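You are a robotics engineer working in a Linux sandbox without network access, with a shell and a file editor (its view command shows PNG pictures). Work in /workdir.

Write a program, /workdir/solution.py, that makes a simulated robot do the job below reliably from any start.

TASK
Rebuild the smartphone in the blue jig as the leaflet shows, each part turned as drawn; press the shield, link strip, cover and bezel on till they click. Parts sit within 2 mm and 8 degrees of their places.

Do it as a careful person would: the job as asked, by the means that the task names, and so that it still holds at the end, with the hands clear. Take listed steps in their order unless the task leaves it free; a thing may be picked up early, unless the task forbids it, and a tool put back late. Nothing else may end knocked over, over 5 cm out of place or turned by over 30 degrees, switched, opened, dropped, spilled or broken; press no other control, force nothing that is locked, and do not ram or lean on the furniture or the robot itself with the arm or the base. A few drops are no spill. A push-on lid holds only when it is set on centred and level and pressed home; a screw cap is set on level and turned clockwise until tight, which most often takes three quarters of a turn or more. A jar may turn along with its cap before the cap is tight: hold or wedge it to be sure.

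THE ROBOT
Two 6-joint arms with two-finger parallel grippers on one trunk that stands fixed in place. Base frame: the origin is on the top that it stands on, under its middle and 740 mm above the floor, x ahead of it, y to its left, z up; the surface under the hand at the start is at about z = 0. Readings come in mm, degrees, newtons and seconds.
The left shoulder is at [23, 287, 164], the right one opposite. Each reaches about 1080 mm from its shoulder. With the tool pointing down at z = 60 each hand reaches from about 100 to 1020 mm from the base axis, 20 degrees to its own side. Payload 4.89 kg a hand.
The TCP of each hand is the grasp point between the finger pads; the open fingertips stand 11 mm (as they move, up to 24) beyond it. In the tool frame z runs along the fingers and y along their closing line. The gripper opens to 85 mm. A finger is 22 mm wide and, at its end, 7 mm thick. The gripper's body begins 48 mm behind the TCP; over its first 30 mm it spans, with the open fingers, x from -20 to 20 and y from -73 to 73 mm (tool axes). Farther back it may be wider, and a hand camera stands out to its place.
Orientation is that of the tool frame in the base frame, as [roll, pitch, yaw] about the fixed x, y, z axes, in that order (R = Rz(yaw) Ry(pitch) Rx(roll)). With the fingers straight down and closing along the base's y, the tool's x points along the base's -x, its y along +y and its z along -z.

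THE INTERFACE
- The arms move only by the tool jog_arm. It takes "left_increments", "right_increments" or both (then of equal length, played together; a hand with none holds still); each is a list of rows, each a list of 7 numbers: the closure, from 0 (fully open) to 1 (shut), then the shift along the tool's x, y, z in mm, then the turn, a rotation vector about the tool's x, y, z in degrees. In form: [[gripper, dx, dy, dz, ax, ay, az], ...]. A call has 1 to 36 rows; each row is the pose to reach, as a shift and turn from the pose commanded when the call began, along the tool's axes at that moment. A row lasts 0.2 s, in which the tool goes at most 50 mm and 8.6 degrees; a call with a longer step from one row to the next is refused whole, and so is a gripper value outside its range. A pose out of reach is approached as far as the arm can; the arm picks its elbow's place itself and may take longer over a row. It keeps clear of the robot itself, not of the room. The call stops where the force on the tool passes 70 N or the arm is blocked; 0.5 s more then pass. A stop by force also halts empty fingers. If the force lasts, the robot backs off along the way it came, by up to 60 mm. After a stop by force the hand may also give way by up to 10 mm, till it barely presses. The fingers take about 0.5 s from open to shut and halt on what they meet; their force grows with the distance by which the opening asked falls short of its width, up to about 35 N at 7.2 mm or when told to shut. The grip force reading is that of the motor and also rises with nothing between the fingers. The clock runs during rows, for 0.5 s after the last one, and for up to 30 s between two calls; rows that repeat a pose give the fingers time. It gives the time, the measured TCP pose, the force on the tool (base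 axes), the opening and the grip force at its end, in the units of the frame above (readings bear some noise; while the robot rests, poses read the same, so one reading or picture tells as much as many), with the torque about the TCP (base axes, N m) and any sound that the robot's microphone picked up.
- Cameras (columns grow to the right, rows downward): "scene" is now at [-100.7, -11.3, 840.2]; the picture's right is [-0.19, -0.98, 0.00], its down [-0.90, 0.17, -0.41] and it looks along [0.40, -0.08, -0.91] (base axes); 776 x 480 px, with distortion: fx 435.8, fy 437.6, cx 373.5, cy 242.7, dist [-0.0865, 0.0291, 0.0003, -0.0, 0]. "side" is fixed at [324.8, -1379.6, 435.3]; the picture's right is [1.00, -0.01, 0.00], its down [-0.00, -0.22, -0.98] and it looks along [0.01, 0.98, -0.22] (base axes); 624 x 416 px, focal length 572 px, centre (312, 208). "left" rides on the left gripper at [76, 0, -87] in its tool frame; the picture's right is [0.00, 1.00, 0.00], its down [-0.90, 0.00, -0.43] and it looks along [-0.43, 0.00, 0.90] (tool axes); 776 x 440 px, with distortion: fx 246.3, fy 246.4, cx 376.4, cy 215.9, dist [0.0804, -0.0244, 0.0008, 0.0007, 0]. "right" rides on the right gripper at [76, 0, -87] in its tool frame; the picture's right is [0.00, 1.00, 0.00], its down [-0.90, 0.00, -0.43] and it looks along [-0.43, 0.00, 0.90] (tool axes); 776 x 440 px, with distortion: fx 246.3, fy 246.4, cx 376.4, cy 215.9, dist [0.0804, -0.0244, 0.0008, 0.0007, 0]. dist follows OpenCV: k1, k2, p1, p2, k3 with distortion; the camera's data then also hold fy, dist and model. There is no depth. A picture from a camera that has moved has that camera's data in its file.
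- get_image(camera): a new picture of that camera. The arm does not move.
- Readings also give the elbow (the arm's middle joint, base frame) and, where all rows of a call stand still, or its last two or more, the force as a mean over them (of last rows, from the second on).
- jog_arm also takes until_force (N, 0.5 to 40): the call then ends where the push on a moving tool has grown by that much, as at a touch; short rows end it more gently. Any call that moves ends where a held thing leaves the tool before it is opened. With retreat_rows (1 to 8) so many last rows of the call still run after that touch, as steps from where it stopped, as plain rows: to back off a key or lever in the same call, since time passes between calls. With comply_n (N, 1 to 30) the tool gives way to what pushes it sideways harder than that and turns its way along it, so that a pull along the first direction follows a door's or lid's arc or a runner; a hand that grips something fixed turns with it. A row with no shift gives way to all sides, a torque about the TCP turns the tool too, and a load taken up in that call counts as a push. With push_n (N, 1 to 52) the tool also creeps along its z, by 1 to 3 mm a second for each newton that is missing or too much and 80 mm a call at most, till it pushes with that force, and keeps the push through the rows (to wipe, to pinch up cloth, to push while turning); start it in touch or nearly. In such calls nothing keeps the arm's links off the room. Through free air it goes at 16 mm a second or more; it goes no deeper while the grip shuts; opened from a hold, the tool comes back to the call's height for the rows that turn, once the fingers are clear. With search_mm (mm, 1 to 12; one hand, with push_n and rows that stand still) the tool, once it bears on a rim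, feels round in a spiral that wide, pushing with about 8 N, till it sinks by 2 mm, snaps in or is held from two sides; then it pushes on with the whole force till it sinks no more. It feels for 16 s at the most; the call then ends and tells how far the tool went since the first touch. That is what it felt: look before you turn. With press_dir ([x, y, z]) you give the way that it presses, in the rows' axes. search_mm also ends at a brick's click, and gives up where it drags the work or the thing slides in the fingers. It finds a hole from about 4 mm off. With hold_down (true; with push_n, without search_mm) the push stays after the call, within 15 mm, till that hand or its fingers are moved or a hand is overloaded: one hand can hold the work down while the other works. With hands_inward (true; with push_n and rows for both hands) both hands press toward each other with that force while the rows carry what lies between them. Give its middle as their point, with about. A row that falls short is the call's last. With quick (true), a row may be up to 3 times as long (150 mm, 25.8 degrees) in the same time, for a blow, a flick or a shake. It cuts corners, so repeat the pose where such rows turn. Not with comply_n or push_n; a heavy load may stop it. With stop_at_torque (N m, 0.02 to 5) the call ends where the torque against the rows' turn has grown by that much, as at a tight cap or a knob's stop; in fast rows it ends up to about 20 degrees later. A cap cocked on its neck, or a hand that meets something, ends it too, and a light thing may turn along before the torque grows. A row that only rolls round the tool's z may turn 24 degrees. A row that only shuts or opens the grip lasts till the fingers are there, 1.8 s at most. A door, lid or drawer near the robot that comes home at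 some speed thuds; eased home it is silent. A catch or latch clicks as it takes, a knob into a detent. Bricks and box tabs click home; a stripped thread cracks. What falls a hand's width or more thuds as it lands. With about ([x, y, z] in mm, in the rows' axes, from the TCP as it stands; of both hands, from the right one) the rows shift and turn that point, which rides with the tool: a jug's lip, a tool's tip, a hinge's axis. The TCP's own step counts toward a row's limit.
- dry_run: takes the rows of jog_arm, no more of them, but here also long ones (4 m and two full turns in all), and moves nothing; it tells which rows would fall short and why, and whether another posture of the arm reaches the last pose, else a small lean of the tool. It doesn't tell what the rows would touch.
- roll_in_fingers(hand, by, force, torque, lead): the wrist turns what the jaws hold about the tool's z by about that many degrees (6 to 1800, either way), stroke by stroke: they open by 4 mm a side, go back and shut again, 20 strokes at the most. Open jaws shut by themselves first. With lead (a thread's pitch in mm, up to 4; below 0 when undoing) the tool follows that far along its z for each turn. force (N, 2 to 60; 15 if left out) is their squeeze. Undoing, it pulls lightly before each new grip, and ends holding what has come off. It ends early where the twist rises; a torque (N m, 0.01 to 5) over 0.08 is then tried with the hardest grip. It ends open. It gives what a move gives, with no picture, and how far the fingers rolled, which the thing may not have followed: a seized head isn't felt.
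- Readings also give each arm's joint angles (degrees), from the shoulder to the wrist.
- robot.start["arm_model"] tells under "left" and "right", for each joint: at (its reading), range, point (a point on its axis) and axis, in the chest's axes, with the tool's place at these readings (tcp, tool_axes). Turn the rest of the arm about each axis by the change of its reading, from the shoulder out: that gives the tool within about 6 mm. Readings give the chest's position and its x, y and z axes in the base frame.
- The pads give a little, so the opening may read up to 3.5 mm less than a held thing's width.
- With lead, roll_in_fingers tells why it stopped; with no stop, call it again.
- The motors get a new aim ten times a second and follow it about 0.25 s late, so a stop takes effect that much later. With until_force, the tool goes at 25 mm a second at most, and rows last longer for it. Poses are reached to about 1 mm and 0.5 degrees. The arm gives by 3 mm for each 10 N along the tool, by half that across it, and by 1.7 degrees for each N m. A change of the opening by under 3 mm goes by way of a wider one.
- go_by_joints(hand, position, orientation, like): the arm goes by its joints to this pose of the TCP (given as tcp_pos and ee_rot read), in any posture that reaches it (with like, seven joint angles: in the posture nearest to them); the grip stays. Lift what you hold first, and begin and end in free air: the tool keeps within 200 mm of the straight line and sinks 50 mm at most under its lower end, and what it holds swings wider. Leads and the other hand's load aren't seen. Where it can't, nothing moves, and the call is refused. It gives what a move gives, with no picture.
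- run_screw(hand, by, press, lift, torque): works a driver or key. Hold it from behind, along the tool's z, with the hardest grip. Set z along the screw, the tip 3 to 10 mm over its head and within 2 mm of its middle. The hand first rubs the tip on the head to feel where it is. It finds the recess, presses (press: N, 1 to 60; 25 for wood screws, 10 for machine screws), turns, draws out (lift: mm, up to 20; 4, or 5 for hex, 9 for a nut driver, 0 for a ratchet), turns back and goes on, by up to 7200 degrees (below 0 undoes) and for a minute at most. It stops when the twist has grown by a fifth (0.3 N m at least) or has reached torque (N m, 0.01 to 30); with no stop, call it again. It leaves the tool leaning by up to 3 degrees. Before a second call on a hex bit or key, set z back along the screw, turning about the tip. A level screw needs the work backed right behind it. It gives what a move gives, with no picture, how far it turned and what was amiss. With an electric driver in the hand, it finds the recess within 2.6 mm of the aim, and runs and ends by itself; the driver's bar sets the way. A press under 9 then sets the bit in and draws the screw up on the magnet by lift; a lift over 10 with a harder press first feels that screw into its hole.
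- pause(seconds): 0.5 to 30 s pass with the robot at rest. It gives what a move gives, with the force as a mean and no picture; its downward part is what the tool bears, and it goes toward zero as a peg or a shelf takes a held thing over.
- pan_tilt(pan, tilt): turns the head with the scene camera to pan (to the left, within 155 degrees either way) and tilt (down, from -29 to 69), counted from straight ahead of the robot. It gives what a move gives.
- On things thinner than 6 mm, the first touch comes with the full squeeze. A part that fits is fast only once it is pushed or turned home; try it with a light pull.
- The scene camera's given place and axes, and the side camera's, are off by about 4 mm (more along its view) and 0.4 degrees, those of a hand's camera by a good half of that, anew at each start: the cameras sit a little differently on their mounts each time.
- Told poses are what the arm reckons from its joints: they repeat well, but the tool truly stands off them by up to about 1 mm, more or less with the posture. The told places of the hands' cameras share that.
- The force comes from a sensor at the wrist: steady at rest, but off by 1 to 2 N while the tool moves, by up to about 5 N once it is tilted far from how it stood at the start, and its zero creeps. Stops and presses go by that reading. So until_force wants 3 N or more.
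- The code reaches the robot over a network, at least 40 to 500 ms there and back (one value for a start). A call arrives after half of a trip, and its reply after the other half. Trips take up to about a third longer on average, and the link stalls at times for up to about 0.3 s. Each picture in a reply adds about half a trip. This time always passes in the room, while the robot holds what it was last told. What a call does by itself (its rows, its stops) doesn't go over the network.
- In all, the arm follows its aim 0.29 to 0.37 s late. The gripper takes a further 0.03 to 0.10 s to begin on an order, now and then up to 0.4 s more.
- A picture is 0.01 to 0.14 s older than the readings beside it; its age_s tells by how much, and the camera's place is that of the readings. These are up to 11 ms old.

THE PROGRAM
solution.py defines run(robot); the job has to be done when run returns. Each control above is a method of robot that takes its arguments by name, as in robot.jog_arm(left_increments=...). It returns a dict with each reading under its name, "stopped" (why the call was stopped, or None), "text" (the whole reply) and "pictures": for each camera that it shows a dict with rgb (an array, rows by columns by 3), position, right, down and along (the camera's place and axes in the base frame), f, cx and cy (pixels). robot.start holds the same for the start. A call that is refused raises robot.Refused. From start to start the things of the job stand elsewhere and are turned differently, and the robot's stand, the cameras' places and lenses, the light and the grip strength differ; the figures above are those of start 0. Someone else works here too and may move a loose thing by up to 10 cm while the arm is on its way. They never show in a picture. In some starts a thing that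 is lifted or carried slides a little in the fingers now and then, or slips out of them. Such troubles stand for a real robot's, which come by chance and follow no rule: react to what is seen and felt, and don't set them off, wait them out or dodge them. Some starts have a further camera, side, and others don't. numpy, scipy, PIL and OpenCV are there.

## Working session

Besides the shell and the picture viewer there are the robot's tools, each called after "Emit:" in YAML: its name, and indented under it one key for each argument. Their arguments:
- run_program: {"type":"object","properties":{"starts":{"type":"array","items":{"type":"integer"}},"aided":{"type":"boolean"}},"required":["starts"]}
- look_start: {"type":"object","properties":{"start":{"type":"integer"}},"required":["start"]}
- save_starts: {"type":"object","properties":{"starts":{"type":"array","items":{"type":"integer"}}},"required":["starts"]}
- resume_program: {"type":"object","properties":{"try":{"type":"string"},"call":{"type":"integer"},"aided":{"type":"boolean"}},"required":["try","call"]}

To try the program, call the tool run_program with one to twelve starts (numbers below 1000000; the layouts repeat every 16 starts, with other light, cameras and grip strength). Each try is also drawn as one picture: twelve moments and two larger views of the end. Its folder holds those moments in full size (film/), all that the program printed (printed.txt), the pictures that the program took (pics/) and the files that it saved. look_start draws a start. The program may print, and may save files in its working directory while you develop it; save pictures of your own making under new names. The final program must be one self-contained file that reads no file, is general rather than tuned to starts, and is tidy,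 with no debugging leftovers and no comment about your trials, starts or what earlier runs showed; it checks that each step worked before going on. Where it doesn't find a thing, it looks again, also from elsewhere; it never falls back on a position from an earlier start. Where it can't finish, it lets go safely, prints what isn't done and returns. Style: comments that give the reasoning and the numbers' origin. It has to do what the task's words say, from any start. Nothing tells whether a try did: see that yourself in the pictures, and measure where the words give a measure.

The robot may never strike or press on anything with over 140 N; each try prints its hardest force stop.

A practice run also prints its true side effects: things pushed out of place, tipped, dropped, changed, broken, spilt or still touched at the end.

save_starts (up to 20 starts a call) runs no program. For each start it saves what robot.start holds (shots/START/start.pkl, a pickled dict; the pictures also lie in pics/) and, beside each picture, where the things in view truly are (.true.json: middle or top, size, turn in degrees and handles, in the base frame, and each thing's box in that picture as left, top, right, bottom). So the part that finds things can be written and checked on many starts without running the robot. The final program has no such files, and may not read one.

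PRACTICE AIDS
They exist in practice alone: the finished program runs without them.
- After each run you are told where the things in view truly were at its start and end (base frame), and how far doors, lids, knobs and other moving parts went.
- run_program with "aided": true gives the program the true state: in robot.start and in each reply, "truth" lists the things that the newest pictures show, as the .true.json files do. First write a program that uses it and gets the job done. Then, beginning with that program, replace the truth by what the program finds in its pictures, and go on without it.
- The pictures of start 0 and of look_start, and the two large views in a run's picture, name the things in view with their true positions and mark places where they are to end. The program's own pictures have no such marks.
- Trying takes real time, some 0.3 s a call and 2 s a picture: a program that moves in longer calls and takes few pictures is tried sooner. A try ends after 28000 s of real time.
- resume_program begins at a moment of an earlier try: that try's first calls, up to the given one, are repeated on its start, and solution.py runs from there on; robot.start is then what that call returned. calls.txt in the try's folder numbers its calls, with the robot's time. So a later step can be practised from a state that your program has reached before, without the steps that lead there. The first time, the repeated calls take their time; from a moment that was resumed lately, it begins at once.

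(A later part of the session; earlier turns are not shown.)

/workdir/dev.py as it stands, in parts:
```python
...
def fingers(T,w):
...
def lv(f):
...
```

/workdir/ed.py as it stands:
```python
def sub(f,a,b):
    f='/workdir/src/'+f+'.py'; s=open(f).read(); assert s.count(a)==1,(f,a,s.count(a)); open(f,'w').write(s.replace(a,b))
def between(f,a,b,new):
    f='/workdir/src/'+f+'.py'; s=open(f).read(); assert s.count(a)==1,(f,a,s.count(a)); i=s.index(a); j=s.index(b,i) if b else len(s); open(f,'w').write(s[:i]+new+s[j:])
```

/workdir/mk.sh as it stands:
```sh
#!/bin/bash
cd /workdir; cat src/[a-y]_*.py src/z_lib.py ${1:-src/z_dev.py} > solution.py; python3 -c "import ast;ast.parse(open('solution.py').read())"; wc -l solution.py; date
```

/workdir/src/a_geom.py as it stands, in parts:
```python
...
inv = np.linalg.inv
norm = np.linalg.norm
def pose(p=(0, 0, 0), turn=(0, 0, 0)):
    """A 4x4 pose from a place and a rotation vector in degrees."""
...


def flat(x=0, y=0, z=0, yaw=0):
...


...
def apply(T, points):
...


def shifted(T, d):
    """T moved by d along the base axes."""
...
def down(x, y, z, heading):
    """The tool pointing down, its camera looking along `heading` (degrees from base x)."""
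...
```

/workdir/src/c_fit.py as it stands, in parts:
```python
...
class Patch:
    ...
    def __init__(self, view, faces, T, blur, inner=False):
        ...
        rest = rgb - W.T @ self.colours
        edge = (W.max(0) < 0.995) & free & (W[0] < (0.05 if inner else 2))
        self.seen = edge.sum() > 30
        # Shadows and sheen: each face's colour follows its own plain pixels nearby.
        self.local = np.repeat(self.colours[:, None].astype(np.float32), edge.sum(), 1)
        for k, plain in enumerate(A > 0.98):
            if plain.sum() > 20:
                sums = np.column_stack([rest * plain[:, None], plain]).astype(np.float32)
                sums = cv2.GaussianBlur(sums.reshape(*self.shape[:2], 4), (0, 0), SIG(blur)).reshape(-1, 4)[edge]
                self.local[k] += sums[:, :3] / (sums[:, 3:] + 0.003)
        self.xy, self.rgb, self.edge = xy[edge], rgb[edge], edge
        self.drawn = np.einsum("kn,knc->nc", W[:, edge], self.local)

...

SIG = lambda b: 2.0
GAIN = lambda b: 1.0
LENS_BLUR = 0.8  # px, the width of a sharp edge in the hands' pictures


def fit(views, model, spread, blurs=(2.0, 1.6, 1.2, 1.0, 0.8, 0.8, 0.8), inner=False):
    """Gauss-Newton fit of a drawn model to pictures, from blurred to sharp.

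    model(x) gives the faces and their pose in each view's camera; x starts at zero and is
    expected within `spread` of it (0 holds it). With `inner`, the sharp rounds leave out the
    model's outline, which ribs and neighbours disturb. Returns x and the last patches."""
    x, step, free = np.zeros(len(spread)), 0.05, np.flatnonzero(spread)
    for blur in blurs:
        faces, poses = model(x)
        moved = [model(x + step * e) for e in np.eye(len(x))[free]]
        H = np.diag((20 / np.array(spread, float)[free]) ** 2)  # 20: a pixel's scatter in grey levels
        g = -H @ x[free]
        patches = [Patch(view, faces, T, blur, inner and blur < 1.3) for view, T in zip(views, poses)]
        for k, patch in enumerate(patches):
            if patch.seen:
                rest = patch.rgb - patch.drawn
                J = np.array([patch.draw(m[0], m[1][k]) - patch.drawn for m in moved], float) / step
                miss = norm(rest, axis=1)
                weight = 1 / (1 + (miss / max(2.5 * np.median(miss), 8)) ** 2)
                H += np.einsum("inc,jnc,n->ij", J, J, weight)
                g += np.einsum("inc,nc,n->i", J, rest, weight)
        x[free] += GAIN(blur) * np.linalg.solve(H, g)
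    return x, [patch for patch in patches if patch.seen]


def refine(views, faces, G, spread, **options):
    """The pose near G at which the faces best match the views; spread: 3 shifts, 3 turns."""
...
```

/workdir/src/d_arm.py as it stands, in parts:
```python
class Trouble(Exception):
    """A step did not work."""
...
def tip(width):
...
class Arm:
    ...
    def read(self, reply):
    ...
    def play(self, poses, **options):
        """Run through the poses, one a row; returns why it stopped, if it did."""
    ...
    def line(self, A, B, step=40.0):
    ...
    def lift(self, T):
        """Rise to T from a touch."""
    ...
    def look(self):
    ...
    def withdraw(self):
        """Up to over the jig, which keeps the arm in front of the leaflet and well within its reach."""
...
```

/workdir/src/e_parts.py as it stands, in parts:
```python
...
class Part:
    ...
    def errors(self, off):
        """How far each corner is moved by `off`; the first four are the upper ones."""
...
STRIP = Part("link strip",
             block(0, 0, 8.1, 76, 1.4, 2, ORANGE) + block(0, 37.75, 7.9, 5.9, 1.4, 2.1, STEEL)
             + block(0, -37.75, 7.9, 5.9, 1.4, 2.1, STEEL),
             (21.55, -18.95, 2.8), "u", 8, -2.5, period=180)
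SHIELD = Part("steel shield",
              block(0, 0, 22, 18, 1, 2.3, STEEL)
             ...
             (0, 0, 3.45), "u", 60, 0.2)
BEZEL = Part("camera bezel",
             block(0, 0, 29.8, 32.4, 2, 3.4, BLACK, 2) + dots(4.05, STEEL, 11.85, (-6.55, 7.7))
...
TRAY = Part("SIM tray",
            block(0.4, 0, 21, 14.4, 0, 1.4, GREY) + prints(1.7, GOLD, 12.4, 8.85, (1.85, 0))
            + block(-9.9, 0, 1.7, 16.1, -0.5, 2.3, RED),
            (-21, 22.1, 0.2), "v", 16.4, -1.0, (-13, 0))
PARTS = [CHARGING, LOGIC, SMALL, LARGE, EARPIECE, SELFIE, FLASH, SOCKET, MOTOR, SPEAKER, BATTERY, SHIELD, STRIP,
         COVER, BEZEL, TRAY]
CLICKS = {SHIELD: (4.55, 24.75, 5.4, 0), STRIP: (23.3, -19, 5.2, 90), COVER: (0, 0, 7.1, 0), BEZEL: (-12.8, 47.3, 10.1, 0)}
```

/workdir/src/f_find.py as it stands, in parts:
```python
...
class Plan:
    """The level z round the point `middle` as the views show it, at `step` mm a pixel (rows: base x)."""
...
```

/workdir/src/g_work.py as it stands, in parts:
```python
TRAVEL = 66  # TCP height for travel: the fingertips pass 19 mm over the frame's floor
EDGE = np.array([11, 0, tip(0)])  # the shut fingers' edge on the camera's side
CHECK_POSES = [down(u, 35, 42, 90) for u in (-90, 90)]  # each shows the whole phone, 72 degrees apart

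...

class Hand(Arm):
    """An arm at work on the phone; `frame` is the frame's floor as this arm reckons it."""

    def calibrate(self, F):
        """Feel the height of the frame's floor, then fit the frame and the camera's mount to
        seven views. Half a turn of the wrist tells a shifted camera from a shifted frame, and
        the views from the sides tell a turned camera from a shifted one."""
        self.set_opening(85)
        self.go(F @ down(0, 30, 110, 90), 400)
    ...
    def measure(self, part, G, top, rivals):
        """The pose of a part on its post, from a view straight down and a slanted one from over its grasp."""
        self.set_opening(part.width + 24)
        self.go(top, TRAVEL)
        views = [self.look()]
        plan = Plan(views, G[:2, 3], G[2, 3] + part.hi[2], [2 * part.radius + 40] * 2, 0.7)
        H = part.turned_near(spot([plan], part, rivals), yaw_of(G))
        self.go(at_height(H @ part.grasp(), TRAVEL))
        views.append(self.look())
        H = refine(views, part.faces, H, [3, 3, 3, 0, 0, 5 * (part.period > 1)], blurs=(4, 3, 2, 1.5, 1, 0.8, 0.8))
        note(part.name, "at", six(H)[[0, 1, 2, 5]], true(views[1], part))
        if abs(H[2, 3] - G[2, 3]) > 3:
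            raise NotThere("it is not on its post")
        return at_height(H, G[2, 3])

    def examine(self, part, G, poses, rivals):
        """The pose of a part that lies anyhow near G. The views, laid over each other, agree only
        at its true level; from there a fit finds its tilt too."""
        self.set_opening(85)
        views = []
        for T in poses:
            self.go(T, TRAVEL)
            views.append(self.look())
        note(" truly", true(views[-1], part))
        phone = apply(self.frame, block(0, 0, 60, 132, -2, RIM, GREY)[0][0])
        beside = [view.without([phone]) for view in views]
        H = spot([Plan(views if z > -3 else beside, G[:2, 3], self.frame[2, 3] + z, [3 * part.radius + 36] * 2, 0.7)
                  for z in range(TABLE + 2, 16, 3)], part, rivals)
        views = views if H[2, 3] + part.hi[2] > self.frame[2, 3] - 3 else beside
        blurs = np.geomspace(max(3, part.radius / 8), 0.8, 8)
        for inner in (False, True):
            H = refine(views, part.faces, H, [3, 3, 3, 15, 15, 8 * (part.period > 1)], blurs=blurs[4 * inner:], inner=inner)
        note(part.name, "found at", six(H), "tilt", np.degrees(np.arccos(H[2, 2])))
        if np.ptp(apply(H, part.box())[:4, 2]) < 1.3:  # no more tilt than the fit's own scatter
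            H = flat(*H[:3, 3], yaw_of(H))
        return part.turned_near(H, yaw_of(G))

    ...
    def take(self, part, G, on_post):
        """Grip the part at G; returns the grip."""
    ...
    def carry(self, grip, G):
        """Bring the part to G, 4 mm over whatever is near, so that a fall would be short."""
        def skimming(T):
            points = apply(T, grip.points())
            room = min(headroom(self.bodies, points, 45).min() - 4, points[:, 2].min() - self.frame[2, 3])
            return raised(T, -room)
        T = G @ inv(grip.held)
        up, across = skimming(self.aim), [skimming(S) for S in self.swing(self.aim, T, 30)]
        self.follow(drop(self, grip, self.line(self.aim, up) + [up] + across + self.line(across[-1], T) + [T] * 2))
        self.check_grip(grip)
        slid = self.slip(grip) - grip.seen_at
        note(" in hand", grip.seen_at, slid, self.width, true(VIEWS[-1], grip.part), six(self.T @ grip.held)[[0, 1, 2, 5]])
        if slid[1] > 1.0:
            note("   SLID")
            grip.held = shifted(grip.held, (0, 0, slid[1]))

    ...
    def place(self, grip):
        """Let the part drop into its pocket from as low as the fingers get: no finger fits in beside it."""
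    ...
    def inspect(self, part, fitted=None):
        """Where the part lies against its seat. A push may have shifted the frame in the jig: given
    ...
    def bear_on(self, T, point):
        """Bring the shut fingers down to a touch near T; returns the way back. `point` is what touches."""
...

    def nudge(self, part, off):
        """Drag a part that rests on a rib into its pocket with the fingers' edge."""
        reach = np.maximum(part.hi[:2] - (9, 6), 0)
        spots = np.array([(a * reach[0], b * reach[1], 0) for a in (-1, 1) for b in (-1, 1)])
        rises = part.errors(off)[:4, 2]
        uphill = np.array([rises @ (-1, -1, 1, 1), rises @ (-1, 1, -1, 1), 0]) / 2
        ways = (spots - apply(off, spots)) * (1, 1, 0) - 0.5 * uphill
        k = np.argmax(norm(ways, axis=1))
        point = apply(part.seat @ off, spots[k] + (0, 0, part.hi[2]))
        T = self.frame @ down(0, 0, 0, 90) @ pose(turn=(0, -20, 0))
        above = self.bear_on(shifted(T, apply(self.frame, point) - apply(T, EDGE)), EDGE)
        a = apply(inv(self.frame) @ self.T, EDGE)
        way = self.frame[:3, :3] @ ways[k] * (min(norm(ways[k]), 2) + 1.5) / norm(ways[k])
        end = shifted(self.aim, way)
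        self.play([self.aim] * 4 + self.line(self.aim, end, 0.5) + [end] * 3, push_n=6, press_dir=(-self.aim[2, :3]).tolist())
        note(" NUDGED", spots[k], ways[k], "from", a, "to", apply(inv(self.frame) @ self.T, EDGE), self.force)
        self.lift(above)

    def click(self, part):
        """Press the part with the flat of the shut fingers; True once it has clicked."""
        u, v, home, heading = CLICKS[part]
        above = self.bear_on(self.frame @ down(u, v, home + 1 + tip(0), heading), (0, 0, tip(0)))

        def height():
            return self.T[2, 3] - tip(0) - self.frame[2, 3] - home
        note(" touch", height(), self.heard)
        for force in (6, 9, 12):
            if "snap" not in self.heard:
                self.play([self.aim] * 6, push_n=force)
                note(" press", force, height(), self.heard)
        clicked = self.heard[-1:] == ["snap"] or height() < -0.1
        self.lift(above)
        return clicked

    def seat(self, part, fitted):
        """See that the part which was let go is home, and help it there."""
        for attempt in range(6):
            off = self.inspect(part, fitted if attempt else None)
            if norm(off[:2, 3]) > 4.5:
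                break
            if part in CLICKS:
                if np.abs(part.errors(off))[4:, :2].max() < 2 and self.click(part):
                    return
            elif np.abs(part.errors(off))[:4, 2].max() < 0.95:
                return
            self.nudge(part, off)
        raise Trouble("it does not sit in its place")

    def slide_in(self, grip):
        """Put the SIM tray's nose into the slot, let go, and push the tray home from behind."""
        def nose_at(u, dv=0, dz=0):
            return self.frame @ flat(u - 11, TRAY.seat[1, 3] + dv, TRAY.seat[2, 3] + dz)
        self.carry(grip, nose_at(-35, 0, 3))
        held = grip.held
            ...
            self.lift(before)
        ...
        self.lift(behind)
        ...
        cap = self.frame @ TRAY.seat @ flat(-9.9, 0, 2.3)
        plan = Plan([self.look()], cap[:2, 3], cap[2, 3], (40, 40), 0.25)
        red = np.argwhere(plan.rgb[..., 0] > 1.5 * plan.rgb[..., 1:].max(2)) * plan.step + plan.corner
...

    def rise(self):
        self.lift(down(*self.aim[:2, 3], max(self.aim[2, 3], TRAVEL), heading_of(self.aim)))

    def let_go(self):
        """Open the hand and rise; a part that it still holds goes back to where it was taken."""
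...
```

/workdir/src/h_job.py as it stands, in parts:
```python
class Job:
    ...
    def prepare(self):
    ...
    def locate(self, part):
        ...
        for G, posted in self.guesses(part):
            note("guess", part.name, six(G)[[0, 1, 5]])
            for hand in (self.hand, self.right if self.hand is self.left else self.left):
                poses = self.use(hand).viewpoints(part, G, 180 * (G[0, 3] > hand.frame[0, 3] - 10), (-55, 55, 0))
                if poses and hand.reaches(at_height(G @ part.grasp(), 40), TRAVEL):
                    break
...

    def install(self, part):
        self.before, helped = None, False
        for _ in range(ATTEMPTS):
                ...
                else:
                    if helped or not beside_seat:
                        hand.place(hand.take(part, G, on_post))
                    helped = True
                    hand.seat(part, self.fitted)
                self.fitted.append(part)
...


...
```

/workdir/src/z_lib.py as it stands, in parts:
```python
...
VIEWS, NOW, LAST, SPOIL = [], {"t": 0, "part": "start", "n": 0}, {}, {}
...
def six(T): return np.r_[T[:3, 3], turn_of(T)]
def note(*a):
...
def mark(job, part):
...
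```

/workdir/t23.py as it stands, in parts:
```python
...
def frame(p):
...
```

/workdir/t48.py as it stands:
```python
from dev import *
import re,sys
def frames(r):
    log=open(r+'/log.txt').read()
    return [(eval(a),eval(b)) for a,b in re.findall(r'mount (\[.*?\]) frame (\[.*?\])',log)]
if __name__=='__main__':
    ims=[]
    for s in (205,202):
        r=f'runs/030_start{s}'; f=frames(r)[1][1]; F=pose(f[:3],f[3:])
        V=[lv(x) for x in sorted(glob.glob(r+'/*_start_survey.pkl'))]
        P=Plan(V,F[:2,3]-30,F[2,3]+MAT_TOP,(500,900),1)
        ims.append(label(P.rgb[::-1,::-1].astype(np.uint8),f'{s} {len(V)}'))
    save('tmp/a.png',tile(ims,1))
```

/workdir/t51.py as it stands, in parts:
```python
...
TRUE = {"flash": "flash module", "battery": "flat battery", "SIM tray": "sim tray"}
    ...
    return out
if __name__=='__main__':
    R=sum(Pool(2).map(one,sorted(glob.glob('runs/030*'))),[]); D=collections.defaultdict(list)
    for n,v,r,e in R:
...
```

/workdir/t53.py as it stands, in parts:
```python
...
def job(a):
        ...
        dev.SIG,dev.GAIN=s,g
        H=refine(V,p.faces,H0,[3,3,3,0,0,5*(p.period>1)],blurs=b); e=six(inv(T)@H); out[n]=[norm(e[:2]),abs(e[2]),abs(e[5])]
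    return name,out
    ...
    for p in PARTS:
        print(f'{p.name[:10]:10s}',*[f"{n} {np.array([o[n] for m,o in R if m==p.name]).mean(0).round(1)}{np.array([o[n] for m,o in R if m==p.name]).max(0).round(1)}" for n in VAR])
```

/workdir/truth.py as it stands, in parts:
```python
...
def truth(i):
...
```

```bash
cd /workdir && python3 - <<'EOF'
s=open('t53.py').read()
i=s.index('VAR='); j=s.index('def job')
s=s[:i]+'''VAR={'g16':(lambda b:2.0,lambda b:1.6,lambda p:np.geomspace(max(3,p.radius/9),.8,14)),
 'g2':(lambda b:2.0,lambda b:2 if b>1.3 else 1.3,lambda p:np.geomspace(max(3,p.radius/9),.8,14)),
 'g16s':(lambda b:max(2,b),lambda b:1.6,lambda p:np.geomspace(max(3,p.radius/9),.8,14)),
 'g16x20':(lambda b:2,lambda b:1.6,lambda p:np.geomspace(max(2.5,p.radius/12),.8,20)),}
'''+s[j:].replace('blurs=b)','blurs=b(p))')
open('t53.py','w').write(s)
EOF
time python3 t53.py
```

```text
charging b g16 [0.7 0.8 0.3][1.1 1.6 0.7] g2 [0.7 0.8 0.3][1.1 1.6 0.7] g16s [0.7 0.8 0.3][1.1 1.6 0.7] g16x20 [0.7 0.8 0.3][1.1 1.6 0.7]
logic boar g16 [0.6 0.7 0.2][1.3 1.2 0.4] g2 [0.6 0.7 0.2][1.3 1.2 0.4] g16s [0.6 0.7 0.2][1.3 1.2 0.4] g16x20 [0.6 0.7 0.2][1.3 1.2 0.4]
small came g16 [0.5 0.4 0.3][0.8 0.6 0.6] g2 [0.5 0.3 0.3][0.8 0.6 0.6] g16s [0.5 0.4 0.3][0.8 0.6 0.6] g16x20 [0.5 0.4 0.3][0.8 0.6 0.6]
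large came g16 [0.5 0.3 0.3][1.1 0.8 0.5] g2 [0.5 0.3 0.3][1.1 0.8 0.5] g16s [0.5 0.3 0.3][1.1 0.8 0.5] g16x20 [0.5 0.3 0.3][1.1 0.8 0.5]
earpiece   g16 [0.5 0.3 0.2][1.  0.6 0.4] g2 [0.5 0.3 0.2][1.  0.5 0.4] g16s [0.5 0.3 0.2][1.  0.6 0.4] g16x20 [0.5 0.3 0.2][1.  0.6 0.4]
selfie cam g16 [0.6 0.7 0.3][1.  1.2 0.9] g2 [0.6 0.7 0.3][1.  1.2 0.9] g16s [0.6 0.7 0.3][1.  1.2 0.9] g16x20 [0.6 0.7 0.3][1.  1.2 0.9]
flash      g16 [0.5 0.4 0.4][0.9 1.1 0.6] g2 [0.5 0.4 0.4][0.9 1.1 0.7] g16s [0.5 0.4 0.4][0.9 1.1 0.6] g16x20 [0.5 0.4 0.4][0.9 1.1 0.6]
headphone  g16 [0.7 0.6 0.3][1.1 1.9 0.5] g2 [0.7 0.6 0.3][1.1 1.9 0.5] g16s [0.7 0.6 0.3][1.1 1.9 0.5] g16x20 [0.7 0.6 0.3][1.1 1.9 0.5]
vibration  g16 [0.5 1.1 0. ][0.8 3.6 0. ] g2 [0.5 1.2 0. ][0.8 3.7 0. ] g16s [0.5 1.1 0. ][0.8 3.6 0. ] g16x20 [0.5 1.1 0. ][0.8 3.5 0. ]
loudspeake g16 [0.6 0.4 0.3][1.4 0.8 0.5] g2 [0.6 0.4 0.3][1.4 0.8 0.5] g16s [0.6 0.4 0.3][1.4 0.8 0.5] g16x20 [0.6 0.4 0.3][1.4 0.8 0.5]
battery    g16 [0.5 0.3 0.3][0.9 0.8 0.5] g2 [0.5 0.3 0.3][0.9 0.8 0.5] g16s [0.5 0.3 0.3][0.9 0.8 0.5] g16x20 [0.5 0.3 0.3][0.9 0.8 0.5]
steel shie g16 [0.6 0.3 0.2][1.2 1.2 0.4] g2 [0.6 0.3 0.2][1.2 1.1 0.4] g16s [0.6 0.3 0.2][1.2 1.2 0.4] g16x20 [0.6 0.4 0.2][1.1 1.3 0.4]
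link strip g16 [0.5 0.5 0.3][0.8 1.2 0.6] g2 [0.5 0.4 0.3][0.8 1.1 0.6] g16s [0.5 0.5 0.3][0.8 1.2 0.6] g16x20 [0.5 0.4 0.3][0.8 1.1 0.6]
back cover g16 [0.6 0.4 0.3][1.1 0.9 0.6] g2 [0.6 0.4 0.3][1.1 0.9 0.6] g16s [0.6 0.4 0.3][1.1 0.9 0.6] g16x20 [0.6 0.4 0.3][1.1 0.9 0.6]
camera bez g16 [0.6 0.3 0.2][1.  0.6 0.4] g2 [0.6 0.3 0.2][1.  0.6 0.4] g16s [0.6 0.3 0.2][1.  0.6 0.4] g16x20 [0.6 0.3 0.2][1.  0.6 0.4]
SIM tray   g16 [0.5 0.3 0.2][0.9 1.  0.4] g2 [0.5 0.3 0.2][0.9 1.  0.4] g16s [0.5 0.3 0.2][0.9 1.  0.4] g16x20 [0.5 0.3 0.2][0.9 1.  0.4]
real	1m15.395s
user	2m28.597s
sys	0m0.174s
```

```bash
cd /workdir && cat > t54.py <<'EOF'
from t51 import *
def pairs():
    out=[]
    for r in sorted(glob.glob('runs/030*')):
        if r[-3:] in('205','208'): continue
        fs=sorted(glob.glob(r+'/*_inspect.pkl')); fr=frames(r)
        for i in range(0,len(fs),2): out.append((fs[i].split('/')[-1][4:-12].replace('_',' '),fs[i:i+2],fr))
    return out
VAR={'now':(1,(2.0,1.6,1.2,1.0,.8,.8,.8)),'g16':(1.6,(2.0,1.6,1.2,1.0,.8,.8,.8)),'g16x':(1.6,np.geomspace(2,.8,12))}
def job(a):
    name,fs,fr=a; V=[lv(f) for f in fs]; p=[q for q in PARTS if q.name==name][0]; t=V[0].truth.get(TRUE.get(name,name))
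    m=six(inv(V[0].tool)@V[0].T); f=min(fr,key=lambda x:norm(m-x[0]))[1]; seat=pose(f[:3],f[3:])@p.seat; out={}
    for n,(g,b) in VAR.items():
        dev.GAIN=lambda b:g
        off=inv(seat)@refine(V,p.faces,seat,[2,2,2,4,4*(p is not STRIP),4],inner=True,blurs=b); e=p.errors(off)
        out[n]=[np.abs(e[:4,2]).max(),np.abs(e[4:,:2]).max()]
    return name,t and t['tilt'],out
if __name__=='__main__':
    R=Pool(2).map(job,pairs())
    for p in PARTS[:-1]:
        print(f'{p.name[:10]:10s}',*[f"{n} {np.array([o[n] for m,t,o in R if m==p.name and t==0] or [[0,0]]).mean(0)}{np.array([o[n] for m,t,o in R if m==p.name and t==0] or [[0,0]]).max(0)}" for n in VAR])
    for m,t,o in R:
        if t and m not in('steel shield','link strip','back cover','camera bezel'): print(m[:6],t,[round(o[n][0],1) for n in VAR],end='; ')
EOF
time python3 t54.py | sed -E 's/np.float64//g'
```

```text
charging b now [0.49 0.44][0.81 0.6 ] g16 [0.48 0.48][0.83 0.66] g16x [0.49 0.49][0.84 0.79]
logic boar now [0.5  0.38][0.79 0.49] g16 [0.5  0.38][0.8  0.49] g16x [0.5  0.38][0.8  0.48]
small came now [0.35 0.39][0.53 0.69] g16 [0.34 0.4 ][0.55 0.72] g16x [0.35 0.4 ][0.54 0.71]
large came now [0.41 0.5 ][0.63 0.89] g16 [0.43 0.52][0.65 0.93] g16x [0.45 0.52][0.65 0.95]
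earpiece   now [0.53 0.4 ][1.11 0.75] g16 [0.54 0.39][1.14 0.72] g16x [0.54 0.41][1.16 0.75]
selfie cam now [0.64 0.51][1.06 1.11] g16 [0.64 0.51][1.08 1.13] g16x [0.65 0.52][1.07 1.12]
flash      now [0.38 0.45][0.65 0.93] g16 [0.38 0.45][0.63 0.92] g16x [0.38 0.45][0.65 0.93]
headphone  now [0.39 0.52][0.79 0.8 ] g16 [0.38 0.53][0.8  0.81] g16x [0.38 0.52][0.8  0.81]
vibration  now [0.65 0.55][1.01 1.08] g16 [0.66 0.58][1.03 1.04] g16x [0.65 0.66][1.06 1.26]
loudspeake now [0.19 0.56][0.38 1.1 ] g16 [0.18 0.58][0.36 1.12] g16x [0.18 0.59][0.36 1.12]
battery    now [0.33 0.38][0.65 0.67] g16 [0.57 0.41][0.99 0.71] g16x [0.57 0.43][1.13 0.71]
steel shie now [1.74 0.58][2.08 0.79] g16 [1.77 0.56][2.19 0.81] g16x [1.74 0.58][2.09 0.76]
link strip now [1.61 0.52][1.92 1.05] g16 [1.59 0.63][1.8  1.92] g16x [1.6  0.63][1.82 1.96]
back cover now [1.49 0.48][1.98 0.99] g16 [1.49 0.51][1.98 1.04] g16x [1.48 0.5 ][1.97 1.02]
camera bez now [1.6  0.38][2.09 0.69] g16 [1.6  0.38][2.08 0.69] g16x [1.6  0.38][2.08 0.69]
flash 10 [(2.2), (2.2), (2.2)]; flash 10 [(2.4), (2.4), (2.4)]; flash 10 [(2.4), (2.4), (2.4)]; flash 10 [(2.4), (2.4), (2.4)]; flash 10 [(2.3), (2.3), (2.3)]; flash 10 [(2.4), (2.4), (2.4)]; vibrat 10 [(1.9), (1.9), (1.9)]; headph 8 [(1.9), (1.9), (1.9)]; headph 8 [(1.8), (1.8), (1.9)]; headph 8 [(1.7), (1.8), (1.8)]; headph 8 [(1.9), (2.0), (2.0)]; headph 8 [(1.9), (1.9), (1.9)]; headph 8 [(1.5), (1.7), (1.6)]; 
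real	0m33.682s
user	1m4.008s
sys	0m0.231s
```

```bash
cd /workdir && python3 - <<'EOF'
from ed import *
sub('c_fit','SIG(blur))','2.0)')
sub('c_fit','GAIN(blur) * np','haste * np')
sub('c_fit','SIG = lambda b: 2.0\nGAIN = lambda b: 1.0\n','')
sub('c_fit','0.8, 0.8, 0.8), inner=False):','0.8, 0.8, 0.8), inner=False, haste=1.0):')
sub('c_fit','''Returns x and the last patches."""''','''The colours adapt to a wrong pose and so shorten
    each step, which `haste` makes up for from a rough start. Returns x and the last patches."""''')
sub('g_work','5 * (part.period > 1)], blurs=(4, 3, 2, 1.5, 1, 0.8, 0.8))','5 * (part.period > 1)], **from_afar(part))')
sub('g_work','if abs(H[2, 3] - G[2, 3]) > 3:','if abs(H[2, 3] - G[2, 3]) > 4:')
sub('g_work','class Hand(Arm):','''def from_afar(part):
    """Options for a fit that starts some millimetres off."""
    return {"blurs": np.geomspace(max(3, part.radius / 9), LENS_BLUR, 14), "haste": 1.6}


class Hand(Arm):''')
sub('g_work','''        blurs = np.geomspace(max(3, part.radius / 8), 0.8, 8)
        for inner in (False, True):
            H = refine(views, part.faces, H, [3, 3, 3, 15, 15, 8 * (part.period > 1)], blurs=blurs[4 * inner:], inner=inner)
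''','''        spread = [3, 3, 3, 15, 15 * (part is not STRIP), 8 * (part.period > 1)]
        H = refine(views, part.faces, H, spread, **from_afar(part))
        H = refine(views, part.faces, H, spread, blurs=(1.2, 1, 0.8, 0.8), inner=True)
''')
sub('g_work','if slid[1] > 1.0:','if 1 < slid[1] < 4 and abs(slid[0]) < 0.5:  # the pads keep it centred, or the fit has gone astray')
between('g_work','    def nudge','    def click','''    def nudge(self, part, off):
        """Drag a part towards its seat with an edge of the shut fingers.

        Friction alone often fails to pull a part off a rib. So the fingers lean by 20 degrees and
        set their low edge down just outside the part: their end then wedges it inward."""
        reach = np.maximum(part.hi[:2] - (9, 6), 0)
        spots = np.array([(a * reach[0], b * reach[1], 0) for a in (-1, 1) for b in (-1, 1)])
        rises = part.errors(off)[:4, 2]
        uphill = np.array([rises @ (-1, -1, 1, 1), rises @ (-1, 1, -1, 1), 0]) / 2
        ways = (spots - apply(off, spots)) * (1, 1, 0) - 0.5 * uphill
        k, axis = np.unravel_index(np.argmax(np.abs(ways)), ways.shape)
        point, inward = spots[k] + (0, 0, part.shoulder), np.eye(3)[axis] * np.sign(ways[k, axis])
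        way = ways[k] * (min(norm(ways[k]), 2) + 1.5) / norm(ways[k])
        if part not in CLICKS:
            point[axis], way = -inward[axis] * (part.hi[axis] + 1.5), way + 2 * inward
        T = self.frame @ pose(turn=20 * np.cross(inward, (0, 0, 1))) @ down(0, 0, 0, 90)
        edge = (11 * inward[1], 7 * inward[0], tip(0))
        above = self.bear_on(shifted(T, apply(self.frame @ part.seat @ off, point) - apply(T, edge)), edge)
        a = apply(inv(self.frame) @ self.T, edge)
        end = shifted(self.aim, self.frame[:3, :3] @ way)
        self.play([self.aim] * 4 + self.line(self.aim, end, 0.5) + [end] * 3, push_n=4, press_dir=(-self.aim[2, :3]).tolist())
        note(" NUDGED", point, ways[k], "from", a, "to", apply(inv(self.frame) @ self.T, edge), self.force)
        self.lift(above)

''')
sub('g_work','EDGE = np.array([11, 0, tip(0)])  # the shut fingers\' edge on the camera\'s side\n','')
between('g_work','        for attempt in range(6):\n            off = self.inspect','    def slide_in','''        for nudges in range(6):
            off = self.inspect(part, fitted if nudges else None)
            errors = np.abs(part.errors(off))
            if errors[4:, :2].max() < 2 and self.click(part) if part in CLICKS else errors[:4, 2].max() < 1.2:
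                return
            if nudges == 5 or norm(off[:2, 3]) > 4.5:
                raise Trouble("it does not sit in its place")
            self.nudge(part, off)

''')
between('g_work','        plan = Plan([self.look()], cap[:2, 3]','    def rise','''        plan = Plan([self.look()], cap[:2, 3], cap[2, 3], (26, 26), 0.25)
        redness = np.log((plan.rgb[..., 0] + 1) / (plan.rgb[..., 1:].max(2) + 1))
        red = np.argwhere(redness > max(redness.max() - 0.45, 0)) * plan.step + plan.corner - cap[:2, 3]
        note(" cap", len(red) * plan.step ** 2, red.mean(0), redness.max())
        if len(red) * plan.step ** 2 < 5 or (np.abs(red.mean(0) @ cap[:2, :2]) > (1.3, 4)).any():
            raise Trouble("its red cap is not at the frame's wall")

''')
EOF
python3 - <<'EOF'
import sys; sys.path.insert(0,'/workdir')
from t48 import *
for inward in ([1,0,0],[-1,0,0],[0,1,0],[0,-1,0]):
    inward=np.array(inward,float)
    T=pose(turn=20*np.cross(inward,(0,0,1)))@down(0,0,0,90); edge=(11*inward[1],7*inward[0],tip(0))
    C=apply(T,[(a*11,b*7,tip(0)) for a in(-1,1) for b in(-1,1)]); e=apply(T,edge)
    print(inward,'edge z - min z',e[2]-C[:,2].min(),'edge vs centre',e-C.mean(0),'axis',T[:3,2])
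for r in sorted(glob.glob('runs/030*')):
    fs=sorted(glob.glob(r+'/*_slide_in.pkl'))
    if not fs: continue
    f=frames(r)[1][1]; F=pose(f[:3],f[3:]); v=lv(fs[0]); cap=F@TRAY.seat@flat(-9.9,0,2.3)
    plan=Plan([v],cap[:2,3],cap[2,3],(26,26),0.25)
    redness = np.log((plan.rgb[..., 0] + 1) / (plan.rgb[..., 1:].max(2) + 1))
    red = np.argwhere(redness > max(redness.max() - 0.45, 0)) * plan.step + plan.corner - cap[:2, 3]
    print(r[-3:],len(red)/16,red.mean(0)@cap[:2,:2],redness.max().round(2))
EOF
```

```text
[1. 0. 0.] edge z - min z 0.0 edge vs centre [-6.58  0.   -2.39] axis [ 0.34  0.   -0.94]
[-1.  0.  0.] edge z - min z 0.0 edge vs centre [ 6.58 -0.   -2.39] axis [-0.34  0.   -0.94]
[0. 1. 0.] edge z - min z 0.0 edge vs centre [ -0.   -10.34  -3.76] axis [ 0.    0.34 -0.94]
[ 0. -1.  0.] edge z - min z 0.0 edge vs centre [ 0.   10.34 -3.76] axis [ 0.   -0.34 -0.94]
200 19.125 [0.27 0.31] 0.75
201 17.9375 [ 0.25 -0.93] 0.55
202 20.25 [ 0.46 -0.32] 0.55
203 20.5 [ 0.28 -0.49] 0.74
204 19.375 [ 0.32 -0.34] 0.7
205 25.9375 [0.46 0.06] 0.82
206 20.4375 [ 0.29 -0.94] 0.66
207 19.1875 [ 0.23 -1.12] 0.56
209 21.5625 [0.39 0.27] 0.61
210 12.8125 [0.37 0.94] 0.99
211 18.3125 [ 0.27 -0.05] 0.71
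```

```bash
cd /workdir && python3 - <<'EOF'
from ed import *
sub('h_job','self.before, helped = None, False','self.before, stuck = None, False')
sub('h_job','''                    if helped or not beside_seat:
                        hand.place(hand.take(part, G, on_post))
                    helped = True
''','''                    if stuck or not beside_seat:
                        stuck = False
                        hand.place(hand.take(part, G, on_post))
                    stuck = True
''')
sub('h_job','''            note("guess", part.name, six(G)[[0, 1, 5]])
''','''            note("guess", part.name, six(G)[[0, 1, 5]])
            if G[0, 3] > max([self.left.frame[0, 3] + 80] + [mat[:, 0].max() for mat in self.mats]):
                continue  # that is where the leaflet stands, with pictures of all the parts
''')
EOF
cat > src/z_dev.py <<'EOF'


def run(robot):
    global ATTEMPTS
    ATTEMPTS = 3
    rng = np.random.default_rng(int(abs(robot.start["left_tcp_pos"][0] * 10 + robot.start["pictures"]["left"]["rgb"].sum())))
    for p in PARTS[:-1]:
        if rng.random() < (0.25 if p in CLICKS else 0.6):
            d = np.zeros(3); d[rng.integers(2)] = rng.choice([-1, 1]) * (rng.uniform(2, 3) if p in CLICKS else rng.uniform(0.9, 1.8)); SPOIL[p.name] = d
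    job = Job(robot)
    job.prepare()
    def none(rows): raise Trouble("it is nowhere to be seen")
    job.survey = none
    for part in PARTS:
        mark(job, part)
        try:
            job.install(part)
        except Trouble as t:
            note("FAILED", part.name, t); print("FAILED", part.name)
        except Exception:
            import traceback; note("CRASH", traceback.format_exc()); job.hand.aim = job.hand.T.copy(); job.hand.let_go()
    job.hand.let_go(); job.hand.withdraw()
EOF
./mk.sh
```

```text
1346 solution.py
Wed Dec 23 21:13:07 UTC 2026
```

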